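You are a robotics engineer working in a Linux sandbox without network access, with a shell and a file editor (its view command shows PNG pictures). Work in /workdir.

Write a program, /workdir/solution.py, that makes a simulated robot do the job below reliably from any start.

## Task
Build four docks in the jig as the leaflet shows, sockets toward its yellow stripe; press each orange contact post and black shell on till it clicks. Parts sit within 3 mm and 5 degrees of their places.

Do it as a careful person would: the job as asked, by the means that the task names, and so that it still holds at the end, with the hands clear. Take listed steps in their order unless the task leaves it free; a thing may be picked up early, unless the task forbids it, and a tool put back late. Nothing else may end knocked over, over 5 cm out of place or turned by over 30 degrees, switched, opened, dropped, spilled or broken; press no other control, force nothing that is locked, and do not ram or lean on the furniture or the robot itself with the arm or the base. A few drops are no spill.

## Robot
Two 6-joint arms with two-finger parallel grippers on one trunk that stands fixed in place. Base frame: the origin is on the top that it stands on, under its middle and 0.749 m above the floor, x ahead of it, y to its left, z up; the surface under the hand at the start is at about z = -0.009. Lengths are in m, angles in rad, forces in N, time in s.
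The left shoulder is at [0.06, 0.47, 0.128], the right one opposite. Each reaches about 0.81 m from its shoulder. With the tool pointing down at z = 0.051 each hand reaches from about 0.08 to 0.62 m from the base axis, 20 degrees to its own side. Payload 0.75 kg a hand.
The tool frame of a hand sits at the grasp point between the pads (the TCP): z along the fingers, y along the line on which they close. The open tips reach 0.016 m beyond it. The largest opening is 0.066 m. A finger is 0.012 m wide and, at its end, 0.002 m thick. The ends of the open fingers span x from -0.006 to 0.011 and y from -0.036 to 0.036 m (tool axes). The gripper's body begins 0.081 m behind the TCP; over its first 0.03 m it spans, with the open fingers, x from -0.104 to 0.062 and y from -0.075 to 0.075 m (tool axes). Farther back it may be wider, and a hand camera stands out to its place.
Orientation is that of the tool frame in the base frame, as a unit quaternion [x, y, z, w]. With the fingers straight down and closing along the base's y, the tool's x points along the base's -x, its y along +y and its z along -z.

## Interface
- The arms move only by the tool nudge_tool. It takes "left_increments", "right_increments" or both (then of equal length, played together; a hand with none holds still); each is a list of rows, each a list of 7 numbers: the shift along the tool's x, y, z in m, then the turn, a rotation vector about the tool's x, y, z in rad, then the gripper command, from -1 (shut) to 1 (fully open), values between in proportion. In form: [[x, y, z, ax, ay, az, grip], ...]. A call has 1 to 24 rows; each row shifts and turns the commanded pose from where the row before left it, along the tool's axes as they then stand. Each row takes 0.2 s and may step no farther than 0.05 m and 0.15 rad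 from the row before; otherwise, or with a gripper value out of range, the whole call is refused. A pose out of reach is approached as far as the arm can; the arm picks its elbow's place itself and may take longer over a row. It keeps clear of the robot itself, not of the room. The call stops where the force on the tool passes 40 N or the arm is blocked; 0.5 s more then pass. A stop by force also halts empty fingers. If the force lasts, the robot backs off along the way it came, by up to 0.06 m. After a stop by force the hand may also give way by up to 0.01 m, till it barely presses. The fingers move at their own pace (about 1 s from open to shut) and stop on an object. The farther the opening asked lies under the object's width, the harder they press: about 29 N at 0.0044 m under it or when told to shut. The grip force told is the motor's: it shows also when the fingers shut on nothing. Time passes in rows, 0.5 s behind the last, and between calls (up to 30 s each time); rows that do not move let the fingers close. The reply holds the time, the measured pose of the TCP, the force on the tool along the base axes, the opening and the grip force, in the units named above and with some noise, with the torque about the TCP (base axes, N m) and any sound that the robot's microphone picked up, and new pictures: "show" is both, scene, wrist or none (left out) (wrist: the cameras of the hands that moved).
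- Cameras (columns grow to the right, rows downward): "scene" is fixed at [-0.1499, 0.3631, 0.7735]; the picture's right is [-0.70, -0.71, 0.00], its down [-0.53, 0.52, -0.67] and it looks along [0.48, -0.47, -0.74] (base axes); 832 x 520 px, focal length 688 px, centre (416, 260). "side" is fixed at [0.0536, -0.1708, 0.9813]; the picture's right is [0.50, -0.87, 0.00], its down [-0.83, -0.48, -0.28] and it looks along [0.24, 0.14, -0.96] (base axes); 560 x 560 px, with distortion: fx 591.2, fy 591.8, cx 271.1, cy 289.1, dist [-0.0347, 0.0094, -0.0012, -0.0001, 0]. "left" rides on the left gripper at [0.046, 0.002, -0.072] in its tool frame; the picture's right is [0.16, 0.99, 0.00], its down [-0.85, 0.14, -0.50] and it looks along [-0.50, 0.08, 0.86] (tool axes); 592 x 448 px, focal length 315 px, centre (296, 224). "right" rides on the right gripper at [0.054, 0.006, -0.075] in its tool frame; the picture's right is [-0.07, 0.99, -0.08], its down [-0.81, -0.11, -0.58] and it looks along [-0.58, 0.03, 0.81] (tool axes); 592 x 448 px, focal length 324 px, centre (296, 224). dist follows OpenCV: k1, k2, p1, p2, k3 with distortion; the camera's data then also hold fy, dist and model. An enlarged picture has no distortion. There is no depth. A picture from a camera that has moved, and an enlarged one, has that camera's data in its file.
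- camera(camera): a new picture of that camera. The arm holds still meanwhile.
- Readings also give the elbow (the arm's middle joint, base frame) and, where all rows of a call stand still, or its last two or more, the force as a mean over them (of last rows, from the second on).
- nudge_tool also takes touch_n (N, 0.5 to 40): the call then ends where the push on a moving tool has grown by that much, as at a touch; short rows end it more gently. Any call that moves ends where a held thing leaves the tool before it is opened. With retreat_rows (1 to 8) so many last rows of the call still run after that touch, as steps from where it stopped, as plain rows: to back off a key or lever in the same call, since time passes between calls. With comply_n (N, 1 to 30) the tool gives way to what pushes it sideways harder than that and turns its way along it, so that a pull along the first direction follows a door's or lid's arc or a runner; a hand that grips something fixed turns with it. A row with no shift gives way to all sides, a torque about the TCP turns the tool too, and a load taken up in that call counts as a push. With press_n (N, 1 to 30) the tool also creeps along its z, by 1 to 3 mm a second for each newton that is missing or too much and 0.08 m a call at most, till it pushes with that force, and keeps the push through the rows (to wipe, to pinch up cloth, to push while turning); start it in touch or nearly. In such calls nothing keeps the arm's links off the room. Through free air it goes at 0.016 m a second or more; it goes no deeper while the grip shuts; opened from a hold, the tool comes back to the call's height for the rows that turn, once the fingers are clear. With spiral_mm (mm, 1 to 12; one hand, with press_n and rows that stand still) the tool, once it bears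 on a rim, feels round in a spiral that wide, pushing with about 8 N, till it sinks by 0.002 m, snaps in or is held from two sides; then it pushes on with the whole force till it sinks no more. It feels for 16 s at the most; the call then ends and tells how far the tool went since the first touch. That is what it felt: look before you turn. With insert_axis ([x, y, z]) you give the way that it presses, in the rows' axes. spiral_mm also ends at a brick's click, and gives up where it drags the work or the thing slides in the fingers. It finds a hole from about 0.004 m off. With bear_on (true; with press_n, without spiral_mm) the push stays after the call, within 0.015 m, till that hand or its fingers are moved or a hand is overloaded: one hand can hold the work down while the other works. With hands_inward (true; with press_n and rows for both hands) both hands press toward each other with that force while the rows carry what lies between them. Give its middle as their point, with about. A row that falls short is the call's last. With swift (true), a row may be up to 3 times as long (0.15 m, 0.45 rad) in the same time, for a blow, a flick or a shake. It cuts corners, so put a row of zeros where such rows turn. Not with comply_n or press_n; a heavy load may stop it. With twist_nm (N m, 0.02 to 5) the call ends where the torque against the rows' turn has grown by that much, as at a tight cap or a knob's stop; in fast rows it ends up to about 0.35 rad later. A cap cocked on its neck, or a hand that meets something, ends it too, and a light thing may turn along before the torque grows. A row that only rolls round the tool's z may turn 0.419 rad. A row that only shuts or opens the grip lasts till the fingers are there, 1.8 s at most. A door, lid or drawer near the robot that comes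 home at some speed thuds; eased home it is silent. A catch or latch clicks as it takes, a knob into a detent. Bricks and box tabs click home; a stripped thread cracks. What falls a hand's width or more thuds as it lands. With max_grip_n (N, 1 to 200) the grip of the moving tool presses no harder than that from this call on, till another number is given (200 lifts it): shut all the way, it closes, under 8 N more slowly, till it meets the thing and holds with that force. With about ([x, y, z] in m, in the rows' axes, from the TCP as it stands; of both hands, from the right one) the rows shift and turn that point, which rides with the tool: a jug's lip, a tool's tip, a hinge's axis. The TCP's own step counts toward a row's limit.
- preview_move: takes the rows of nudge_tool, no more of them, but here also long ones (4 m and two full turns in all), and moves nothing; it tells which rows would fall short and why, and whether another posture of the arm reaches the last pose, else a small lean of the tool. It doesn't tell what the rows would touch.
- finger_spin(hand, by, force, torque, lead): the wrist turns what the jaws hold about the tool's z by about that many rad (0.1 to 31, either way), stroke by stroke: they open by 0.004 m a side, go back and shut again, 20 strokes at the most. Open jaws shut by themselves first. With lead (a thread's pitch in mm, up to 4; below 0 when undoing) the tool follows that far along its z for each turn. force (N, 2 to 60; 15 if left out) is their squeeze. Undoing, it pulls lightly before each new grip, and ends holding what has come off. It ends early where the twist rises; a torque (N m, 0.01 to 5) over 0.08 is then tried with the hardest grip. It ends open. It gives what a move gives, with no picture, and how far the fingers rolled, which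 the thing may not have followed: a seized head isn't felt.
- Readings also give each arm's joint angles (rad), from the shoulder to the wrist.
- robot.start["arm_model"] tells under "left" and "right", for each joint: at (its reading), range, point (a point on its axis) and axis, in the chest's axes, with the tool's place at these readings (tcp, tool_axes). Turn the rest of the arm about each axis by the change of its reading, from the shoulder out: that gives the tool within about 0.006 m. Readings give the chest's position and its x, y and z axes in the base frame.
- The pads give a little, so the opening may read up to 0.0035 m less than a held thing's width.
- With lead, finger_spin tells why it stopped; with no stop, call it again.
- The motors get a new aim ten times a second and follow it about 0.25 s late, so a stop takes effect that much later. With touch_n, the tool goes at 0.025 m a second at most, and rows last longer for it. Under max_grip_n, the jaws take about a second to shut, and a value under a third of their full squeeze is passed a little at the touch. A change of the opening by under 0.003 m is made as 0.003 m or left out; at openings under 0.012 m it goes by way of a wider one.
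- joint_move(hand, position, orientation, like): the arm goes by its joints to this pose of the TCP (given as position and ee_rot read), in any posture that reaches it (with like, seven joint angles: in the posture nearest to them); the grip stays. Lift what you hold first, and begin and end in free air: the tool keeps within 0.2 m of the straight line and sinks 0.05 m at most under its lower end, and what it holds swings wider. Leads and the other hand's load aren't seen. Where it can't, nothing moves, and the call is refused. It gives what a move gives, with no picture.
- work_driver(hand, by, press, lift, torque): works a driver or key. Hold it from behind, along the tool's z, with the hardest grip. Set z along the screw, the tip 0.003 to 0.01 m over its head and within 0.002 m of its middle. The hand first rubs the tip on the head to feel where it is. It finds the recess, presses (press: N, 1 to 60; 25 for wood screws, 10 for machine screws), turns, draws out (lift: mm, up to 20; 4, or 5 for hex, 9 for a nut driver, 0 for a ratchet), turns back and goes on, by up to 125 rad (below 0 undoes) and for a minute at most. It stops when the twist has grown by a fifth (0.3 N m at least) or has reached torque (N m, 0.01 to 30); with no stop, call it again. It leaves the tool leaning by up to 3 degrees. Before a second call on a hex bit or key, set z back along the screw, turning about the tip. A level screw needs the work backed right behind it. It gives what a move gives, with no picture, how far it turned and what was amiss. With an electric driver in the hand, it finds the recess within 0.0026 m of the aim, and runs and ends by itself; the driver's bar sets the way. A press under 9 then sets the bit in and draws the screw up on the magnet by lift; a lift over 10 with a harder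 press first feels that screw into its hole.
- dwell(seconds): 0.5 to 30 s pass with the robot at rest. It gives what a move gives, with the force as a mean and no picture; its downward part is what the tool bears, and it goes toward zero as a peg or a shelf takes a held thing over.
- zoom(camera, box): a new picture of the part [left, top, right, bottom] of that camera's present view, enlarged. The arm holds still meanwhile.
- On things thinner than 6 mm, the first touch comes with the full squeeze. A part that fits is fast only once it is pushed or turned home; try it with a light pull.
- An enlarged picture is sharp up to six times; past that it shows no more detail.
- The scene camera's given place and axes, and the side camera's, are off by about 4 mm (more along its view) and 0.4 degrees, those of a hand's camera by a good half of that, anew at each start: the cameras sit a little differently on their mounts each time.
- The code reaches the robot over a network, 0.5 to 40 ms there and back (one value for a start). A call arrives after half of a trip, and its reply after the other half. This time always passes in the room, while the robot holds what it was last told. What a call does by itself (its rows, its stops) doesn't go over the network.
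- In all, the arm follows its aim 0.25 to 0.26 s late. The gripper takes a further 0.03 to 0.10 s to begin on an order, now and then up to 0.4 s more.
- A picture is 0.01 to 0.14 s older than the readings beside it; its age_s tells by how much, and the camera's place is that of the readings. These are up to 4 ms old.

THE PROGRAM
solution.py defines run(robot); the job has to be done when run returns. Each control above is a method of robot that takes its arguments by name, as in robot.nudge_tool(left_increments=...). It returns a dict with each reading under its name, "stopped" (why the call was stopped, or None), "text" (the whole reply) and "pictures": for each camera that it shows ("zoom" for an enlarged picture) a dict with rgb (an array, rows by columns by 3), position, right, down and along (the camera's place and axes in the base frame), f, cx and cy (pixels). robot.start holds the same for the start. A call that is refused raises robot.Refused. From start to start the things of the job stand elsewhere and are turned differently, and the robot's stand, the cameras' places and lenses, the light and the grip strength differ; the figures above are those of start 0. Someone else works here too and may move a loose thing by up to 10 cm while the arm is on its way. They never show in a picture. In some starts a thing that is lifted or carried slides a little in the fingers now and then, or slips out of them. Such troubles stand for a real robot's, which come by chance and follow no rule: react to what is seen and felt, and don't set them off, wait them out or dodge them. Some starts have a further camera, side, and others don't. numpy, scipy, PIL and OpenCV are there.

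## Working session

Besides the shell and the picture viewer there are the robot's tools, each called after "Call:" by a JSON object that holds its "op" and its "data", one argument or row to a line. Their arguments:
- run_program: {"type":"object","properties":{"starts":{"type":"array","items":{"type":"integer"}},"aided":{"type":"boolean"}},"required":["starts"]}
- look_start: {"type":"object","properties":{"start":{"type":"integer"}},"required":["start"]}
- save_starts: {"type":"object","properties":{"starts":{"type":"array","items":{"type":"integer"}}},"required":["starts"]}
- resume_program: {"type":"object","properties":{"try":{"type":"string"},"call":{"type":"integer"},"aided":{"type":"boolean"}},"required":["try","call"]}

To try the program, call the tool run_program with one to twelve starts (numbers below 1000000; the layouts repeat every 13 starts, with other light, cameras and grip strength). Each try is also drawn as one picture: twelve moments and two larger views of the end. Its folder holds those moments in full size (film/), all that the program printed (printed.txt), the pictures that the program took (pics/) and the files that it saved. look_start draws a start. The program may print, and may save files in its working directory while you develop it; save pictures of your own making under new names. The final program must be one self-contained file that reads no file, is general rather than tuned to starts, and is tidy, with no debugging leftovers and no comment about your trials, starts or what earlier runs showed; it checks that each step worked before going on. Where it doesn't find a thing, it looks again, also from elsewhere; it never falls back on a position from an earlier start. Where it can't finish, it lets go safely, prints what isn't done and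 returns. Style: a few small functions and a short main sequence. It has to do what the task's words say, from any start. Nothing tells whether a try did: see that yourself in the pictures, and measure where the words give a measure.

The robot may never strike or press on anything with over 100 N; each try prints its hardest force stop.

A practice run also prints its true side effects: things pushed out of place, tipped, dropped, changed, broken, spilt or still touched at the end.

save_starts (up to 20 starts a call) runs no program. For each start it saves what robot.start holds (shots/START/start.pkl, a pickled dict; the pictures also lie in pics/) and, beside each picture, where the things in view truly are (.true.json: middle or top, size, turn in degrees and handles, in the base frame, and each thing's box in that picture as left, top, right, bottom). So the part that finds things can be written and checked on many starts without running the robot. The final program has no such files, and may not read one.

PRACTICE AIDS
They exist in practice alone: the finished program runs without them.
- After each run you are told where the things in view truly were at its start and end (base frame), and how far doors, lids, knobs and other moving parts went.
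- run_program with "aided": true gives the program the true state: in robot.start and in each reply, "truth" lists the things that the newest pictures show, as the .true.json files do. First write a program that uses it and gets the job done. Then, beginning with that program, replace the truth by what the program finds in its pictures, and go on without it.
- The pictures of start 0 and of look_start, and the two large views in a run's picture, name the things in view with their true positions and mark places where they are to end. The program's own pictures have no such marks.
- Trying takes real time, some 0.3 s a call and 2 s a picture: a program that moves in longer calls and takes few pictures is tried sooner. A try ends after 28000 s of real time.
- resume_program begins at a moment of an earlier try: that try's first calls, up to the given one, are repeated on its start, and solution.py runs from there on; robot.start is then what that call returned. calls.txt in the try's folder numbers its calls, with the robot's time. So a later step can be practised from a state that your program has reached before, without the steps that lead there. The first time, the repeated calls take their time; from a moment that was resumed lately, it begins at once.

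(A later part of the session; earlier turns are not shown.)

```bash
cd /workdir; cat src/g_plan.py; cat src/c_view.py
```

```text
# ---------------------------------------------------------------- planning

SEATING_LEAN, MOST_LEAN = 25 * DEG, 54 * DEG   # how far a hand may lean at a seat, and elsewhere


@dataclass(eq=False)
class Move:
    cost: float
    arm: Arm
    part: Part
    grip: Grip
    goal: np.ndarray
    opening: float   # of the fingers as they come to take it


@functools.cache
def hand_shapes(opening):
    return finger_shape(opening), body_shape(opening)


def gap(one, one_at, other, other_at):
    """About how far apart two shapes are; 30 stands for any more."""
    gaps = [30.0]
    for solid, wires, relative in ((one, other, inv(one_at) @ other_at), (other, one, inv(other_at) @ one_at)):
        points = apply(relative, wires.points)
        near = ((points > solid.corners.min(0) - 20) & (points < solid.corners.max(0) + 20)).all(1)
        if near.any():
            gaps.append(solid.distance(points[near]).min())
    return min(gaps)


def crowding(bench, part, opening, hand):
    """How near the hand comes to anything but the part, as a cost that is 10 when it touches; a blocked view costs too."""
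    fingers, body = hand_shapes(round(opening))
    things = bench.fixtures + bench.around(hand[:3, 3], 90 + 200 * tilt_of(hand), part)
    lowest = min(apply(hand, body.corners), key=lambda corner: corner[2])
    gaps = [gap(fingers, hand, *thing) for thing in things] + [gap(body, hand, *thing) / 3 for thing in things]
    sight = apply(hand, np.r_[[(-49, 0, 88)], circle(8, 0)])
    hidden = sum(shape.hides(apply(inv(at), sight[0]), apply(inv(at), sight[1:]), 0).mean() for shape, at in things)
    return 10 * np.exp(-np.r_[gaps, (lowest[2] - bench.floor(lowest)) / 3] / 1.2).sum() + 30 * hidden ** 2


def roomiest(bench, part, width, hand):
    """The cost of the best opening around this width at a pose of the hand, and that opening."""
    best, shut = (np.inf, width), crowding(bench, part, width + 1, hand)
    for spare, cost in ((14, 0), (9, 0.4), (5, 1.8)):
        if cost + shut < best[0]:
            opening = min(WIDE, width + spare)
            best = min(best, (cost + max(shut, crowding(bench, part, opening, hand)), opening))
    return best


def strain(bench, arm, hand):
    """How awkward a pose is for an arm, as a cost, which grows each time that it has been used in vain."""
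    if not arm.reaches(hand, shift(z=32) @ hand, hand @ shift(z=22)):
        return np.inf
    angles = arm.angles_for(hand)
    used = sum(other is arm and norm(between(earlier, hand) / np.repeat((25, 0.4), 3)) < 1 for other, earlier in bench.tried)
    stretch = 5 * np.exp((0.27 - angles[2]) / 0.4)
    return 3 * tilt_of(hand) + 0.3 * (1 - hand[1, 0]) + stretch + 0.5 * abs(angles[3]) + used ** 2 / 2


class Planner:
    """Finds how a part can be brought to a nest, if need be by setting it down on the way."""

    def __init__(self, bench, part, nest):
        self.bench, self.part, self.nest, self.known = bench, part, nest, {}
        self.set_goals([(bench.nests[nest] @ seat, 0.0) for seat in part.kind.seats], SEATING_LEAN)

    def recall(self, function, *details):
        """The function's value, worked out once for each pose, which is the last of its details."""
        key = (function, *details[:-1], (details[-1].round(2) + 0.0).tobytes())
            self.known[key] = function(*details)

    def holds(self, at, lean):
        """The ways to hold the part at a pose, with a first part of their cost."""
        ground = apply(at, self.part.kind.shape.corners)[:, 2].min()
        for grip in self.part.kind.grips:
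            hand = at @ grip.hand
            if hand[2, 2] > np.cos(lean):
                scrape = ground - apply(hand, outline(5, grip.width / 2 + 6, 0))[:, 2].min()
                for arm in self.bench.arms:
                    cost = grip.cost + np.exp(min(scrape / 0.6, 9)) + self.recall(strain, self.bench, arm, hand)
                    if cost < 30:
                        yield cost, arm, grip

    def set_goals(self, goals, lean):
        """Takes the poses to aim for, each with the cost that is still to come from there."""
        self.ends = {}
        for goal, onward in goals:
            for cost, arm, grip in self.holds(goal, lean):
                self.ends.setdefault((arm, grip), []).append((onward + cost, goal))

    def move_from(self, start, limit):
        """The cheapest move from a pose to any of the goals, or None."""
        options = [(first + second + norm((goal - start)[:2, 3]) / 300, arm, grip, goal)
                   for first, arm, grip in self.holds(start, MOST_LEAN) for second, goal in self.ends.get((arm, grip), ())]
        best = None
        for cost, arm, grip, goal in sorted(options, key=lambda option: option[0]):
            if cost > limit:
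                break
            taking, opening = self.recall(roomiest, self.bench, self.part, grip.width, start @ grip.hand)
            if cost + taking < limit:
                cost += taking + self.recall(crowding, self.bench, self.part, grip.width + RELEASE, goal @ grip.hand)
                if cost < limit:
                    limit, best = cost, Move(cost, arm, self.part, grip, goal, opening)
        return best

    def free_spots(self):
        """Level places with room for the part, the most central first."""
        bench, shape = self.bench, self.part.kind.shape
        room = Shape([[circle(shape.radius - 2, z) for z in (3, 40)]], step=3)
        places = [(x, 0) for nest, x in enumerate(NESTS) if nest != self.nest]
        places += [(side * x, y) for side in (1, -1)
                   for x, y in ((190, 0), (255, 20), (205, 110), (60, -100), (150, -100), (65, 113))]
        spots = [shift(*place, bench.floor(place)) for place in np.multiply(places, bench.scale)]
        return sorted((spot for spot in spots if all(gap(room, spot, *thing) > 0.5 for thing in bench.fixtures)
                       and all(gap(room, spot, *thing) > 8 for thing in bench.around(spot[:3, 3], 100, self.part))
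                       and norm(bench.from_pole(spot[:3, 3])) > 165),
                      key=lambda spot: abs((inv(bench.arms[0].base) @ spot)[1, 3]))

    def stops(self, lie):
        """Poses on free spots in which the part lies so."""
        shape = self.part.kind.shape
        lie = shift(*-np.r_[apply(lie, shape.middle)[:2], apply(lie, shape.corners)[:, 2].min()]) @ lie
        turns = yawed((), 45 if tilt_of(self.part.pose) > 0.7 else 180)
        return [spot @ spun @ lie for spot in self.free_spots()[:6] for spun in turns]

    def add_stop(self, lie):
        """Makes the goals those stops from which the present goals can be reached."""
        self.set_goals([(stop, move.cost + 3) for stop in self.stops(lie) if (move := self.move_from(stop, 25))], MOST_LEAN)


def plan_aside(bench, part, nest):
    """A move that takes a part out of a nest."""
    planner, lies = Planner(bench, part, nest), (np.eye(4), flattened(part.pose))
    planner.set_goals([(stop, 4 * tilt_of(lie)) for lie in lies for stop in planner.stops(lie)], MOST_LEAN)
    if move := planner.move_from(part.pose, 50):
        return move
    raise Trouble(f"a {part.kind.name} can't be taken out of nest {nest + 1}")


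def best_move(bench, parts, nest):
    """The first move of the cheapest way to bring one of these parts to a nest, or None."""
    planners, best = [Planner(bench, part, nest) for part in parts], None
    for stops in range(3):
        for planner in planners:
            if stops:
                planner.add_stop(np.eye(4) if stops == 1 else flattened(planner.part.pose))
            best = planner.move_from(planner.part.pose, best.cost if best else 35 + 8 * stops) or best
        if best and best.cost < 10 + 7 * stops:
            break
    return best


def plan(bench, parts, nest):
    """The next move that brings one of these parts toward a nest; those that lie on the jig go first."""
    for on_jig in (True, False):
        if move := best_move(bench, [part for part in parts if (bench.floor(part.middle) == 0) == on_jig], nest):
            return move
    raise Trouble(f"no {parts[0].kind.name} can be brought to nest {nest + 1}")


# ---------------------------------------------------------------- pictures

class View:
    """A picture, the pose of the camera that took it, and the things known to be in its way."""

    def __init__(self, picture, camera, cover):
        self.rgb, self.camera, self.cover = picture["rgb"], camera, cover
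        self.focal, self.centre = picture["f"], np.array([picture["cx"], picture["cy"]]) - 0.5
        self.size = np.array(self.rgb.shape[1::-1])
        self.tones = cv2.GaussianBlur(np.float32(255 * (self.rgb / 255) ** 0.7), (0, 0), 0.7)
        self.grain = max(1.0, 2.5 * np.median(norm(np.diff(self.tones[::4], axis=1), axis=2)) / 1.73)

    def pixels(self, points):
        local = apply(inv(self.camera), points)
        return local[..., :2] / np.maximum(local[..., 2:], 1) * self.focal + self.centre

    def on_level(self, pixel, height):
        ray = self.camera[:3, :3] @ np.r_[pixel - self.centre, self.focal]
        return self.camera[:3, 3] + ray * (height - self.camera[2, 3]) / ray[2]

    def per_mm(self, point):
        return self.focal / max(apply(inv(self.camera), point)[2], 30)

    def edges(self, shape, frame, cover):
        """The shape's edge samples that are in sight: places, pixels, normals and lengths."""
        eye = self.camera[:3, 3]
        chosen = shape.showing(apply(inv(frame), eye))
        points = apply(frame, shape.points[chosen])
        pixels = self.pixels(points)
        seen = ((pixels > 3) & (pixels < self.size - 4)).all(1)
        for other, place in [*self.cover, *cover]:
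            seen &= ~other.hides(apply(inv(place), eye), apply(inv(place), points + 2 * unit(eye - points)), 0.4)
        ways = (self.pixels(points + 0.1 * shape.ways[chosen] @ frame[:3, :3].T) - pixels)[seen] / 0.1
        weights = shape.weights[chosen][seen] * norm(ways, axis=1) / self.per_mm(apply(frame, shape.middle))
        return points[seen], pixels[seen], unit(ways[:, ::-1]) * (1, -1), weights

    def steps(self, pixels, normals, reach):
        """The strongest steps in tone along each normal: their offsets and how much each counts."""
        offsets = np.arange(-reach - 1.5, reach + 1.6, 0.5)
        lines = np.float32(pixels[:, None] + offsets[:, None] * normals[:, None])
        aside = np.float32(normals[:, None, ::-1] * (1, -1))
        tones = sum(cv2.remap(self.tones, lines + by * aside, None, cv2.INTER_CUBIC, borderMode=cv2.BORDER_REPLICATE)
                    for by in (-1.5, 0, 1.5)) / 3
        slope = norm(tones[:, 2:] - tones[:, :-2], axis=2) / 1.73
        before, here, after = slope[:, :-2], slope[:, 1:-1], slope[:, 2:]
        shading = cv2.erode(slope, np.ones((1, 15)))[:, 1:-1]
        strength = np.where((here > before) & (here >= after), here - shading, 0)
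        offsets = offsets[2:-2] + np.clip((before - after) / np.minimum(before - 2 * here + after, -1e-6), -1, 1) / 4
        best = np.argsort(-strength, 1)[:, :4]
        offsets, strength = (np.take_along_axis(values, best, 1) for values in (offsets, strength))
        clear = strength ** 3 / (strength ** 3 + self.grain ** 3)
        return offsets, clear * np.sqrt(strength / (strength[:, :1] + 1e-6))

    def fit(self, shape, guess, reach, doubt, cover=(), pivot=None):
        """The pose near the guess at which the shape's edges lie on the picture's, and the share that do.

        Edges are sought within reach (mm). The doubt says how far the guess may be shifted and turned
        in the pivot's frame; without a pivot, that is a level frame at the shape's middle. Edges behind
        the cover count half.
        """
        frame = pivot = shift(*apply(guess, shape.middle)) if pivot is None else pivot
        own, axes = inv(pivot) @ guess, np.kron(np.eye(2), pivot[:3, :3]) / doubt
        prior = axes @ axes.T
        per_mm = self.per_mm(apply(guess, shape.middle))
        finest = max(3.0, 0.4 * per_mm)
        for radius in np.geomspace(max(reach * per_mm, finest), finest, 4):
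            points, pixels, normals, weights = self.edges(shape, frame @ own, cover)
            if len(points) < 15:
                return guess, 0.5
            offsets, counts = self.steps(pixels, normals, radius)
            local = apply(inv(self.camera), points)
            pull = np.c_[normals, -(normals * local[:, :2]).sum(1) / local[:, 2]] * self.focal / local[:, 2:]
            pull = pull @ self.camera[:3, :3].T
            rates, step, back = np.c_[pull, np.cross(points - frame[:3, 3], pull)], np.zeros(6), between(frame, pivot)
            for spread in np.geomspace(radius / 2, radius / 5, 6):
                likely = counts * np.exp(-0.5 * ((offsets - (rates @ step)[:, None]) / spread) ** 2)
                weighted = rates.T * weights / (likely.sum(1) + 0.25) / (2 * spread) ** 2
                step = np.linalg.solve((weighted * likely.sum(1)) @ rates + prior,
                                       weighted @ (likely * offsets).sum(1) + prior @ back)
            frame = moved(frame, step)
        near = counts * (abs(offsets - (rates @ step)[:, None]) < 0.5 * finest)
        whole = max(weights.sum(), self.edges(shape, frame @ own, ())[3].sum()) if cover else weights.sum()
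        return frame @ own, 0.5 + (np.minimum(1, 1.5 * near.max(1)) - 0.5) @ weights / whole

    def search(self, shape, guesses, reach, cover=()):
        """The guesses, each slid level by up to reach (mm) to where it matches best, the best first."""
        per_mm = self.per_mm(apply(guesses[0], shape.middle))
        cell = max(1.0, per_mm * min(0.6, shape.radius / 35))
        small = cv2.resize(self.tones, None, fx=1 / cell, fy=1 / cell, interpolation=cv2.INTER_AREA)
        slope = (cv2.Sobel(small, -1, 1, 0) + 1j * cv2.Sobel(small, -1, 0, 1)) / 8
        field = (slope ** 2).mean(2) / ((abs(slope) ** 2).mean(2) + (1.5 * self.grain) ** 2)
        span = int(reach * per_mm / cell) + 1
        field = np.pad(cv2.GaussianBlur(np.dstack([field.real, field.imag]), (0, 0), 0.8), ((span,) * 2, (span,) * 2, (0, 0)))
        windows = np.lib.stride_tricks.sliding_window_view(field, (2 * span + 1,) * 2, (0, 1))
        found = []
        for guess in guesses:
            _, pixels, normals, weights = (values[::2] for values in self.edges(shape, guess, cover))
            columns, rows = np.minimum((pixels + 0.5) / cell, np.array(small.shape[1::-1]) - 1).astype(int).T
            wanted = np.c_[normals[:, 0] ** 2 - normals[:, 1] ** 2, 2 * normals.prod(1)] * weights[:, None]
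            match = np.tensordot(np.float32(wanted), windows[rows, columns], 2) / (weights.sum() + 10)
            best = np.array(np.unravel_index(match.argmax(), match.shape))[::-1]
            middle = apply(guess, shape.middle)
            slide = self.on_level(self.pixels(middle) + (best - span) * cell, middle[2]) - middle
            found.append((-match.max(), len(found), shift(*slide) @ guess))
        return [frame for _, _, frame in sorted(found)]

    def find(self, shape, guesses, reach, doubt, cover=(), tries=3):
        """The best fit that starts from any of the guesses, or beside the best; the first one wins a tie."""
        def best_from(starts, reach):
            return best_of(self.fit(shape, start, reach, doubt, cover) for start in starts)
        found, score = best_from(self.search(shape, guesses, reach, cover)[:tries], 1.5)
        if score < 0.45:
            return found, score
        farther, down = 0.035 * (apply(found, shape.middle) - self.camera[:3, 3]), self.camera[:3, 1]
        hops = [shift(*farther * far + down * low) @ found for far in (0, -1, 1) for low in (0, -1, 1)]
        kept, hopped = best_from(guesses[:1], 0.7), best_from(hops[:1 if shape.radius > 100 else 9], 0.7)
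        return hopped if hopped[1] > kept[1] + 0.02 else kept

    def shows(self, places):
        """Whether each of the places is in the picture's upper part and clear of the fingers."""
        clear = np.zeros(self.size[::-1], np.uint8)
        clear[1:self.size[1] * 5 // 9, 1:-1] = 1
        fingers, hand = self.cover[0]
        for finger in fingers.pieces:
            blot(clear, self.pixels(apply(hand, finger.reshape(-1, 3))), 10)
        columns, rows = np.moveaxis(np.clip(self.pixels(places), 0, self.size - 1).astype(int), -1, 0)
        return clear[rows, columns] > 0

    def colours(self, places):
        return np.float32(cv2.remap(self.rgb, np.float32(self.pixels(places)), None, cv2.INTER_LINEAR))


def best_of(fits):
    return max(fits, key=lambda fitted: fitted[1])


def blot(mask, corners, margin):
    """Clears a mask within these corners and a margin around them."""
    hull = cv2.convexHull(np.int32(corners + 0.5))
    cv2.polylines(cv2.fillConvexPoly(mask, hull, 0), [hull], True, 0, 2 * margin)


def coloured(rgb, colour):
    """Where a picture has this colour; its values are shares of the tray's grey."""
    red, green, blue = np.moveaxis(rgb, -1, 0)
    return {"yellow": (np.minimum(red, green) > 1.35 * blue) & (green > 0.68 * red) & (red > 0.85 * green) & (red > 0.7),
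            "green": (green > 1.3 * red) & (green > 1.2 * blue) & (green > 0.4),
            "orange": (red > 1.55 * green) & (red > 1.55 * blue) & (red > 0.6),
            "black": rgb.max(-1) < 0.55}[colour]


def level_grid(low, high, height):
    """Places on a level, a millimetre apart, as rows along x."""
    x, y = np.meshgrid(np.arange(low[0], high[0]), np.arange(low[1], high[1]))
    return np.dstack([x, y, np.full(x.shape, float(height))])
```

```bash
cd /workdir; cat src/d_arm.py; cat src/e_calib.py; cat dev/off.py; cat dev/z1.py; cat dev/build.sh; cat dev/ed.py
```

```text
# ---------------------------------------------------------------- arms

TIPS = pose(np.diag([-1, 1, -1]), (4.48, 0, 15.24))   # the hand's frame in the robot's tool frame
JOINTS = [0, 1, 3, 4, 5, 6]                           # the readings that are real joints
STIFFNESS = np.array([43, 265, 200, 10, 37, 10])      # of each joint, in N m per rad
WIDE, RELEASE = 66, 6                                 # the fingers' full opening, and how far they open to let go
JOINT_SETS = sorted((np.flatnonzero(used) for used in itertools.product((0, 1), repeat=6) if any(used)),
                    key=lambda used: np.array([5, 4, 5, 1, 1, 1])[used].sum())   # the finest movers first


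class Trouble(Exception):
    """A step did not go as planned."""


def angle_about(axis, start, end):
    return np.arctan2(np.linalg.det([axis, start, end]), start @ end - (start @ axis) * (end @ axis))


class Chain:
    """The links and joints of an arm as the robot describes them, in the base frame."""

    def __init__(self, model, chest):
        self.at, self.limits, points, axes = (np.array(model[key])[JOINTS] for key in ("at", "range", "point", "axis"))
        self.points, self.axes = (points + chest) * 1e3, unit(axes)
        self.home = frame_from(model["tool_axes"], np.add(model["tcp"], chest)) @ TIPS

    def links(self, angles):
        frames = [np.eye(4)]
        for axis, point, change in zip(self.axes, self.points, angles - self.at):
            rot = cv2.Rodrigues(axis * change)[0]
            frames.append(frames[-1] @ pose(rot, point - rot @ point))
        return frames

    def hand(self, angles):
        return self.links(angles)[-1] @ self.home

    def levers(self, angles):
        """How fast each joint lifts the hand's weight, in m per rad."""
        frames = self.links(angles)
        weight = apply(frames[-1] @ self.home, (20, 0, 135))
        return np.array([np.linalg.det([(frame[:3, :3] @ axis)[:2], (weight - apply(frame, point))[:2]])
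                         for frame, axis, point in zip(frames, self.axes, self.points)]) / 1e3

    def angles(self, hand):
        """The elbow-up joint angles for a pose of the hand, or None if it is too far."""
        def spun(joint, change):
            return cv2.Rodrigues(self.axes[joint] * change)[0]
        motion, axes = hand @ inv(self.home), self.axes
        upper, lower = self.points[2] - self.points[1], self.points[4] - self.points[2]
        wrist = apply(motion, self.points[4]) - self.points[1]
        bend = (wrist @ wrist - upper @ upper - lower @ lower) / (2 * norm(upper) * norm(lower))
        if abs(bend) > 1:
            return None
        waist = angle_about(axes[0], upper + lower, wrist)
        elbow = np.arccos(bend) - angle_about(axes[2], upper, lower)
        shoulder = angle_about(axes[1], upper + spun(2, elbow) @ lower, spun(0, -waist) @ wrist)
        rest = (spun(0, waist) @ spun(1, shoulder) @ spun(2, elbow)).T @ motion[:3, :3]
        pitch = np.arccos(np.clip(axes[3] @ rest @ axes[5], -1, 1)) - self.at[4]
        roll = angle_about(axes[3], spun(4, pitch) @ axes[5], rest @ axes[5])
        twist = angle_about(axes[5], axes[4], (spun(3, roll) @ spun(4, pitch)).T @ rest @ axes[4])
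        return (self.at + (waist, shoulder, elbow, roll, pitch, twist) + np.pi) % (2 * np.pi) - np.pi


class Arm:
    """An arm with its camera. Once it is calibrated, its poses are in the jig's frame."""

    def __init__(self, robot, name):
        self.robot, self.name, self.side = robot, name, 1 if name == "left" else -1
        self.chain = Chain(robot.start["arm_model"][name], (0, 0, robot.start["chest position"][2]))
        self.lens = robot.start["pictures"][name]
        self.mount = inv(self.chain.home) @ frame_from([self.lens[key] for key in ("right", "down", "along")],
                                                       self.lens["position"])
        self.base, self.offsets, self.sag = np.eye(4), np.zeros(6), np.zeros(6)
        self.trim = np.eye(4)                                      # a correction that holds near the present pose
        self.grey = np.full(3, 90.0)                               # the tray's colour in this camera
        self.lag = np.array([0, 28, 0, 0, 0, 0]) / 1e3            # the middle of each joint's dead band
        self.friction = np.array([2.7, 20, 7.5, 3, 4.5, 3]) / 1e3  # and half its width
        self.opening, self.aim, self.clicked = WIDE, None, False
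        self.read(robot.start)

    def ask(self, control, **details):
        try:
            return getattr(self.robot, control)(**details)
        except self.robot.Refused as refusal:
            raise Trouble(f"the robot refused: {refusal}") from refusal

    def read(self, reply):
        """Takes in the readings; the tool's position is read more finely than the joints."""
        self.reply, self.width = reply, reply[self.name + "_width"] * 1e3
        angles = np.array(reply[self.name + "_joint angles"])[JOINTS]
        place, *nudged = ((self.chain.hand(angles + step) @ inv(TIPS))[:3, 3] for step in np.eye(7, 6, -1) / 1e3)
        rates, miss = nudged - place, np.array(reply[self.name + "_position"]) * 1e3 - place
        self.angles = angles + rates @ np.linalg.solve(rates.T @ rates + 0.02 * np.eye(3), miss) / 1e3
        self.clicked |= any(sound in str(reply.get("heard")) for sound in ("snap", "click"))

    @property
    def hand(self):
        return self.hand_at(self.angles)

    @property
    def force(self):
        return norm(self.reply[self.name + "_wrist_force"])

    @property
    def holding(self):
        return self.opening == 0 and self.width > 4

    def bend(self, angles):
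        """How far the joints truly stand from their readings."""
        return self.offsets + self.sag * self.chain.levers(angles)

    def hand_at(self, angles):
        return self.trim @ self.base @ self.chain.hand(angles + self.bend(angles))

    def angles_for(self, hand, margin=0.0):
        """The joint readings at which the hand truly has this pose, or None if it is out of reach."""
        angles = self.chain.angles(inv(self.trim @ self.base) @ hand)
        if angles is None:
            return None
        angles = angles - self.bend(angles - self.offsets)
        outward = np.array([np.cos(angles[0]), -self.side * np.sin(angles[0]), 0])
        elbow = self.chain.points[1] + 300 * np.sin(angles[1]) * outward
        room = np.r_[angles - self.chain.limits[:, 0] - 0.04, self.chain.limits[:, 1] - angles - 0.04,
                     angles[2] - 0.19, angles[4] - 0.34, (WALL - apply(self.base, elbow)[0]) / 150]
        return angles if room.min() > margin else None

    def reaches(self, *hands):
        return all(self.angles_for(hand, 0.08) is not None for hand in hands)

    def eased(self, hand, point=None):
        """The pose, leaning about its tips or another point as far as the arm's reach needs."""
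        point = hand[:3, 3] if point is None else point
        across = unit(np.cross(point - apply(self.base, self.chain.points[1]), (0, 0, 1)))
        for lean in sorted(range(-40, 60, 4), key=abs):
            leaning = shift(*point) @ turn(*across * lean * DEG) @ shift(*-point) @ hand
            if self.reaches(leaning):
                return leaning
        raise Trouble(f"a place is out of the {self.name} arm's reach")

    def jump(self, hand):
        """Goes through free air to a pose in the base frame, which also makes the motors' aim known."""
        tool, aim = hand @ inv(TIPS), self.chain.angles(hand)
        self.read(self.ask("joint_move", hand=self.name, position=(tool[:3, 3] / 1e3).tolist(),
                           orientation=Rotation.from_matrix(tool[:3, :3]).as_quat().tolist(),
                           like=np.insert(aim, 2, 0).tolist()))
        self.aim = aim

    def play(self, aims, **details):
        """Gives the motors these aims, in rows that are short enough."""
        aims = [row for last, aim in zip([self.aim, *aims], aims)
                for row in np.linspace(last, aim, 2 + int(abs(aim - last) @ (13, 13, 11, 7, 7, 7)))[1:]]
        tools = [self.chain.hand(aim) @ inv(TIPS) for aim in (self.aim, *aims)]
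        steps = [between(np.eye(4), inv(last) @ tool) for last, tool in zip(tools, tools[1:])]
        rows = [np.r_[step[:3] / 1e3, step[3:], 2 * self.opening / WIDE - 1].tolist() for step in steps]
        for first in range(0, len(rows), 24):
            self.read(self.ask("nudge_tool", **{self.name + "_increments": rows[first:first + 24]}, **details))
            if self.reply["stopped"] or "out of reach" in self.reply["text"]:
                self.aim = self.angles
                raise Trouble(f"the {self.name} arm stopped: {self.reply['stopped'] or 'out of reach'}")
        self.aim = aims[-1]

    def grip(self, opening, force=200):
        self.opening = min(opening, WIDE)
        self.play([self.aim] * 4, max_grip_n=force)

    def aim_for(self, angles, ways):
        """The aim that brings the joints to these angles when they come moving these ways."""
        droop = np.array([0, 0.075, 0, 0, 0, 0]) * self.chain.levers(angles)
        return angles + self.lag + droop + ways * self.friction

    def follow(self, path, learn=True):
        """Leads the joints along a path against their friction, and learns from where they end."""
        start, steps = self.angles, np.diff([self.angles, *path], axis=0)
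        ways = np.clip(steps / 1e-4, -1, 1)
        aims = [self.aim_for(start, 0.7 * ways[0]), *map(self.aim_for, path, ways)]
        self.play([*aims[len(path) == 1:], aims[-1]])
        if learn:
            whole = (path[-1] - self.angles) * abs(ways[-1])
            miss = np.clip(whole, -0.008, 0.008)
            if len(path) > 20:   # a long path ends in free air, where a large miss is not due to a touch
                self.lag += 0.4 * (whole - miss)
            stuck = (abs(self.angles - start) < 7e-4) & (miss * ways[-1] > 0)
            miss += 2e-3 * ways[-1] * stuck
            self.lag += 0.3 * miss
            self.friction += 0.06 * miss * ways[-1]

    def trace(self, way, goal, pace, learn=True):
        """Leads the tips along a way to a pose, at pace mm a row and slower at both ends."""
        start, end = self.angles, self.angles_for(goal)
        if end is None:
            raise Trouble(f"a pose is out of the {self.name} arm's reach")
        length, path = lengths(way)[-1], []
        rows = int(1.6 * max(length / pace, abs(end - start).sum() / 0.1)) + 3
        shares = (1 - np.cos(np.linspace(0, np.pi, rows)[1:-1])) / 2
        for share, place in zip(shares, along(way, shares * length)):
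            hand = pose(self.hand_at(start + share * (end - start))[:3, :3], place)
            angles = self.angles_for(hand, -0.03)
            path.append(self.angles_for(self.eased(hand)) if angles is None else angles)
        self.follow([*path, end], learn)

    def go(self, goal, pace=30.0, learn=True):
        self.trace(np.array([self.hand[:3, 3], goal[:3, 3]]), goal, pace, learn)

    def lift(self, height):
        self.go(self.eased(shift(z=height - self.hand[2, 3]) @ self.hand), pace=4)

    def withdraw(self):
        """Frees the fingers and lifts them clear."""
        self.grip(max(self.opening, self.width + RELEASE * self.holding))
        self.lift(max(60, self.hand[2, 3] + 10))
        self.jump(self.chain.hand(self.angles))

    def rates(self, point):
        """How each joint moves a frame that rides with the hand."""
        return np.transpose([between(self.hand @ point, self.hand_at(self.angles + step) @ point) * 1e3
                             for step in np.eye(6) / 1e3])

    def settle(self, goal, slack, point=np.eye(4)):
        """Nudges as few and as fine joints as will do, till a frame in the hand is within slack of its goal."""
        misses = []
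        for leeway in np.linspace(1, 1.6, 14):
            miss = between(self.hand @ point, goal @ point) / slack
            misses.append(miss)
            if abs(miss).max() < leeway or (len(misses) > 4 and np.max(misses[-5:], 0)[2] < -1):
                break
            rates, step = self.rates(point) / np.array(slack)[:, None], np.zeros(6)
            for joints in JOINT_SETS:
                change = np.linalg.lstsq(rates[:, joints], miss)[0]
                if abs(rates[:, joints] @ change - miss).max() < 0.8:
                    break
            step[joints] = change
            self.follow([self.angles + step * min(1, 0.04 / abs(step).max())])

    def push(self, force):
        """Bears straight down with about so many N from where the hand is; 0 lets the arm go slack."""
        levers = -self.rates(np.eye(4))[2] / 1e3
        aim = self.aim_for(self.angles, np.clip(force * levers, -1, 1)) + force * levers / STIFFNESS
        self.play([*np.linspace(self.aim, aim, 4)[1:], aim])

    def view_of(self, picture):
        return View(picture, self.hand @ self.mount, [(finger_shape(self.width + 2.5), self.hand)])

    def look(self, points=None, margin=0.0):
        """A new picture, enlarged on these points and so many mm around them."""
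        if points is None:
            return self.view_of(self.ask("camera", camera=self.name)["pictures"][self.name])
        whole = self.view_of(self.lens)
        pixels, rim = whole.pixels(points), margin * whole.per_mm(np.mean(points, 0))
        low, high = np.clip([pixels.min(0) - rim, pixels.max(0) + rim], 0, whole.size)
        half = whole.size * max(1 / 6, *((high - low) / whole.size)) / 2
        middle = np.clip((low + high) / 2, half, whole.size - half)
        frame = np.r_[middle - half, middle + half].round().astype(int).tolist()
        return self.view_of(self.ask("zoom", camera=self.name, box=frame)["pictures"]["zoom"])

    def facing(self, target, distance, yaw=0.0, tilt=(0.0, 0.0)):
        """The pose that has a place in the clear part of the picture."""
        sight = apply(self.mount, distance * np.array([0, -np.sin(23 * DEG), np.cos(23 * DEG)]))
        return self.eased(shift(*target) @ turn(*tilt) @ turn(z=np.pi / 2 + yaw) @ shift(*-sight), np.array(target))

    def rest(self):
        """The pose, in the base frame, in which the hand is out of the way."""
        return shift(260, self.side * 430, 190)


# ---------------------------------------------------------------- calibration

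JIG_VIEWS = [(260, 0, 0, 0), (220, 0, 18, 0), (240, 30, -10, 18), (180, 0, -15, 0), (240, -30, 8, 0),
             (320, 0, 5, 25), (170, 25, 10, 25), (190, -15, 0, -12)]   # distance, then yaw and two tilts in degrees


def jig_by_stripe(view):
    """A first guess of the jig's pose from its long yellow stripe, if the whole of it shows."""
    places = level_grid((50, -350), (520, 350), 5)
    rgb, seen = view.colours(places), view.shows(places)
    yellow = cv2.morphologyEx(np.uint8(coloured(rgb / 90, "yellow") & (rgb[..., 1] > 1.6 * rgb[..., 2]) & seen),
                              cv2.MORPH_CLOSE, np.ones((3, 3)))
    inside = cv2.erode(np.uint8(seen), np.ones((5, 5))) > 0
    count, labels = cv2.connectedComponents(yellow)
    for label in range(1, count):
        points = places[labels == label]
        middle, spread = points.mean(0), points - points.mean(0)
        if len(points) > 1200 and inside[labels == label].all() and 220 < np.ptp(points[:, 1]) < 360:
            slope = spread[:, 0] @ spread[:, 1] / (spread[:, 1] @ spread[:, 1])
            return shift(*middle) @ turn(z=-np.pi / 2 - np.arctan(slope)) @ shift(y=-44.6)
    return None


def find_jig(arm):
    """Sweeps the camera over the table till it sees the jig; gives the jig's pose in the camera's frame."""
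    jig = jig_shape(1.0)
    for ahead, yaw in itertools.product((230, 160, 300), (0, 15 * DEG, -15 * DEG)):
        arm.go(shift(ahead, arm.side * 110, 270) @ turn(x=-arm.side * 12 * DEG) @ turn(z=yaw))
        view = arm.look()
        guess = jig_by_stripe(view)
        if guess is not None:
            stripe = guess @ shift(y=44.6)
            guesses = [shift(*(stripe - view.camera)[:3, 3] * farther) @ stripe @ turn(x, y) @ shift(y=-44.6)
                       for farther in np.arange(-0.12, 0.13, 0.02) for x in (-0.07, 0, 0.07) for y in (-0.07, 0, 0.07)]
            found, score = best_of(view.fit(jig, start, 6, (20, 20, 20, 0.2, 0.2, 0.2))
                                   for start in view.search(jig, guesses, 15)[:3])
            if score > 0.5:
                return inv(view.camera) @ found
    raise Trouble("the jig was not found")


def solve_arms(sightings):
    """Fits the kit's scale, and each arm's place and joint errors, to its sightings of the jig."""
    def misses(values):
        out = [[(values[0] - 1) / 0.04]]
        for (arm, seen), own in zip(sightings.items(), values[1:].reshape(-1, 15)):
            arm.base, arm.offsets, arm.sag = turn(z=own[3]) @ shift(*own[:3] * 100), np.r_[0, own[4:9]], own[9:]
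            out += [own[4:9] / 0.05, own[9:] / 0.03]
            for angles, jig in seen:
                out.append(between(np.eye(4), arm.hand_at(angles) @ arm.mount @ pose(jig[:3, :3], jig[:3, 3] * values[0]))
                           / (0.4, 0.4, 0.4, 0.005, 0.002, 0.002))
        return np.concatenate(out)
    first = np.r_[1, np.tile(np.r_[-2.5, 0, 0, np.pi / 2, np.zeros(11)], len(sightings))]
    best = least_squares(misses, least_squares(misses, first, ftol=1e-3).x, loss="soft_l1", ftol=1e-4).x
    misses(best)
    return best[0]


def sight_jig(arm):
    """Looks at the jig, and at the fingers, from many sides; gives the joint angles and the jig's pose each time."""
    jig, given, mounts = find_jig(arm), arm.mount, []
    seen = [(arm.angles, jig)]
    for distance, yaw, pitch, roll in JIG_VIEWS:
        scale = solve_arms({arm: seen})
        arm.go(arm.facing((-arm.side * 40, 0, 0), distance, arm.side * yaw * DEG, (pitch * DEG, -arm.side * roll * DEG)))
        view, doubt = arm.look(), (10, 10, 10, 0.1, 0.1, 0.1)
        jig, score = view.find(jig_shape(scale), [turn(z=by * DEG) for by in (0, -1, 1, -2, 2)], 20, doubt, tries=1)
        jig, score = view.fit(jig_shape(scale), jig, 4, doubt)
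        if score > 0.5:
            jig = inv(view.camera) @ jig
            seen.append((arm.angles, pose(jig[:3, :3], jig[:3, 3] / scale)))
        fingers, view.cover = finger_shape(arm.width), []
        guesses = [view.camera @ shift(z=farther) @ inv(given) for farther in (0, -3, 3, -6, 6)]
        hand, _ = view.find(fingers, guesses, 7, (3, 3, 3, 0.003, 0.003, 0.003))
        mounts.append(between(given, inv(hand) @ view.camera))
        arm.mount = moved(given, np.median(mounts, 0))
    arm.go(arm.base @ arm.rest())
    return seen


def calibrate(arms):
    """Ties both arms to the jig's frame; gives the scale of the kit."""
    for arm in arms:
        arm.jump(arm.rest())
    scale = solve_arms({arm: sight_jig(arm) for arm in arms})
    for arm in arms:
        arm.read(arm.reply)
    return scale
import pickle,glob,sys,time,os,functools
sys.path.insert(0,'/workdir/dev')
from mont import mont
from plot import plot
for f in sorted(glob.glob('/workdir/src/*.py')): exec(compile(open(f).read(),f,'exec'))
np.set_printoptions(precision=2,suppress=True,linewidth=220)
def pp(T): return '(%.1f %.1f %.1f | %.1f %.1f %.1f)' % (*T[:3, 3], *Rotation.from_matrix(T[:3, :3]).as_euler('xyz', degrees=True))
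def dd(d): return np.r_[d[:3], d[3:] / DEG]
class Run:
    def __init__(s,d):
        s.dir=d;s.name=d.split('/')[-1].replace('_start','/');D=pickle.load(open(d+'/rec.pkl','rb'));s.start,s.log,s.data=D['start'],D['log'],D['data']
        s.views={x['n']:x for x in s.data if x['k']=='view'}
        s.scale=([x['scale'] for x in s.data if 'scale' in x]+[1])[0]
        s.files=dict(zip([i+1 for i,l in enumerate(s.log) if l[2].get('pictures')],sorted((f for f in glob.glob(d+'/pics/*.png') if '/000_' not in f),key=lambda f:int(f.split('/')[-1].split('_')[0]))))
    def of(s,k): return [x for x in s.data if x['k']==k]
    def picture(s,n):
        (c,p),=s.log[n-1][2]['pictures'].items();f=s.files[n]
        return dict(p,rgb=cv2.imread(f)[...,::-1].copy())
    def view(s,n):
        x=s.views[n];v=View(s.picture(n),x['cam'],[(finger_shape(x['w']+2.5),x['hand'])]);v.grey=x['grey'];return v
def runs(pat): return [Run(os.path.dirname(f)) for f in sorted(glob.glob('/workdir/runs/%s/rec.pkl'%pat))]
def draw(v,items,sc=1,crop=False,text='',cover=()):
    o=cv2.resize((255*(v.rgb[...,::-1]/255.)**.7).astype('uint8'),None,fx=sc,fy=sc,interpolation=cv2.INTER_CUBIC if sc>1 else cv2.INTER_AREA);U=[]
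    for (S,T),c in zip(items,[(255,0,255),(0,255,255),(255,255,0),(0,0,255),(0,255,0)]*9):
        uv=(v.edges(S,T,[*cover,*[i for i in items if i[0] is not S and i[0].radius<100]])[1]+.5)*sc-.5;U.append(uv)
        for a,b in uv: cv2.circle(o,(int(a*16),int(b*16)),8,c,-1,cv2.LINE_AA,4)
    if crop:
        uv=np.concatenate(U);a=np.maximum(uv.min(0)-15,0).astype(int);b=(uv.max(0)+15).astype(int);o=o[a[1]:b[1],a[0]:b[0]].copy()
    for i,t in enumerate(text.split('\n')): cv2.putText(o,t,(2,12+13*i),0,.42,(0,0,0),3);cv2.putText(o,t,(2,12+13*i),0,.42,(255,255,255))
    return o
def show(ims,cols,sc=1,f='/tmp/a.png'): cv2.imwrite(f,mont(ims,cols,sc))
def resid(v,S,T,cover=(),R=None):
    eye=v.camera[:3,3];pts,px,nr,w=v.edges(S,T,cover);k=v.per_mm(apply(T,S.middle));R=R or max(3,.4*k)
    off,cnt=v.steps(px,nr,R);L=cnt*np.exp(-.5*(off/(R/3))**2);W=L.sum(1);m=(L*off).sum(1)/(W+1e-9);w=w*W/(W+.25)
    loc=apply(inv(v.camera),pts);pull=np.c_[nr,-(nr*loc[:,:2]).sum(1)/loc[:,2]]*v.focal/loc[:,2:]@v.camera[:3,:3].T
    return pts,np.c_[pull,np.cross(pts-T[:3,3],pull)],m,w*(3/R)**2
def bundle(build,par,free,obs,its=5,step=1.,doubt=(10,10,10,.1,.1,.1),reach=.6,**kw):
    """obs: [view, pose, scale, cover]"""
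    from scipy.spatial import cKDTree
    par=dict(par);p0=dict(par);T0=[o[1] for o in obs]
    for it in range(its):
        ed=lambda p:np.concatenate([edges_of(np.array(x)) for x in build(**p)])[:,:2]
        E=ed(par);cnt=np.maximum(1,(norm(E[:,1]-E[:,0],axis=1)/step).round().astype(int));al=np.concatenate([(np.arange(c)+.5)/c for c in cnt])[:,None]
        def pts(E): E=np.repeat(E,cnt,0);return E[:,0]+al*(E[:,1]-E[:,0])
        P=pts(E);dP=np.array([(pts(ed({**par,k:par[k]+1e-3}))-P)/1e-3 for k in free]);tree=cKDTree(P)
        A=np.eye(len(free))*2.;B=np.array([p0[k]-par[k] for k in free])*.5;sc=[];rs=[]
        for o,t0 in zip(obs,T0):
            v,T,s,cov=o;S=Shape(build(**par),s,step,**kw);T,x=v.fit(S,T,reach,doubt,cov);o[1]=T;sc.append(x)
            X,J,m,w=resid(v,S,T,cov);i=tree.query(apply(inv(T),X)/s)[1];rs.append(np.sqrt((w*m*m).sum()/w.sum()))
            Pr=np.diag(np.array(doubt,float)**-2)*4
            Jp=np.einsum('nk,pnk->np',J[:,:3]@T[:3,:3],dP[:,i])*s;Hi=inv(J.T@(J*w[:,None])+Pr);C=Jp.T@(J*w[:,None])
            A+=Jp.T@(Jp*w[:,None])-C@Hi@C.T;B+=Jp.T@(w*m)-C@Hi@(J.T@(w*m)+Pr@between(T,t0))
        for k,x in zip(free,np.linalg.solve(A,B)): par[k]+=x
    print(', '.join('%s=%.2f(%.2f)'%(k,par[k],e) for k,e in zip(free,np.sqrt(np.diag(inv(A))))),'score',np.mean(sc).round(3),'rms',np.mean(rs).round(3))
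    return par
class FakeRobot:
    Refused=KeyError
    def __init__(s,start): s.start=start
def load(path):
    f=open(path,'rb');scale=pickle.load(f);g=globals();keep=g['Arm'],g['calibrate'];kinds=kinds_of_parts(scale)
    class U(pickle.Unpickler):
        def persistent_load(s,k): return None if k=='robot' else [x for x in kinds if x.name==k[5:]][0] if k.startswith('kind ') else g[k]
    d,extra=U(f).load();arms=list(d['arms']);g['Arm']=lambda *a:arms.pop(0);g['calibrate']=lambda a:scale
    b=Bench(None);g['Arm'],g['calibrate']=keep;b.__dict__.update(d);b.kinds=kinds;return b
def states(run): return sorted(glob.glob('/workdir/runs/%s/state_*.pkl'%run),key=lambda f:int(f.split('_')[-1][:-4]))
exec(open('off.py').read())
import json
from bycall import pics
P=pics('038_start302'); b=load('/workdir/runs/028_start107/state_802.pkl')
def pic(c): return dict(json.load(open(P[c][:-4]+'.json')),rgb=cv2.imread(P[c])[...,::-1].copy())
def cam(p): return frame_from([p[k] for k in('right','down','along')],p['position'])
arm=b.arms[1]; p=pic(766)
v=View(p,arm.base@cam(p),[])
sh=[q for q in b.loose if q.kind.name=='shell'][0]
S=Shape([*b.jig.pieces,*[apply(sh.pose,x) for x in sh.kind.shape.pieces],*b.tray.pieces[:4]],step=2)
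C=v.camera
G=[C@turn(a*DEG,c*DEG,d*DEG)@shift(z=z)@inv(C) for a in(-3,0,3) for c in(-3,0,3) for d in(-4,-2,0,2,4) for z in(-8,0,8)]
T,s=v.find(S,G,15,(20,20,20,.1,.1,.1),(),8);T,s=v.fit(S,T,3,(20,20,20,.1,.1,.1),()); print(pp(T),s)
fix=inv(T)@arm.base; v=View(p,fix@cam(p),[]); z=View(pic(767),fix@cam(pic(767)),[])
arm.look=lambda *a:z; ims=[draw(v,[(S,np.eye(4))])]
for place in ((268,32),(275,38),(262,25)):
    r=identify(b,arm,b.kinds[4],np.r_[place,4.3]); print(r and (pp(r.pose),z.shows(r.corners).mean()))
    if r: ims.append(draw(z,[(r.kind.shape,r.pose)]))
show(ims,2)
#!/bin/bash
# usage: build.sh [dev files...]
cd /workdir; cat src/*.py > solution.py
for f in "$@"; do cat dev/$f.py >> solution.py; done
python -c "import ast;ast.parse(open('/workdir/solution.py').read())"; wc -l solution.py
def _p(f): return '/workdir/'+(f if '/' in f else 'src/'+f+'.py')
def sub(f,a,b):
    f=_p(f);s=open(f).read();assert a in s,a;open(f,'w').write(s.replace(a,b))
def cut(f,a,b,new):
    f=_p(f);s=open(f).read();i=s.index(a);j=s.index(b,i+1) if b else len(s);open(f,'w').write(s[:i]+new+s[j:])
```

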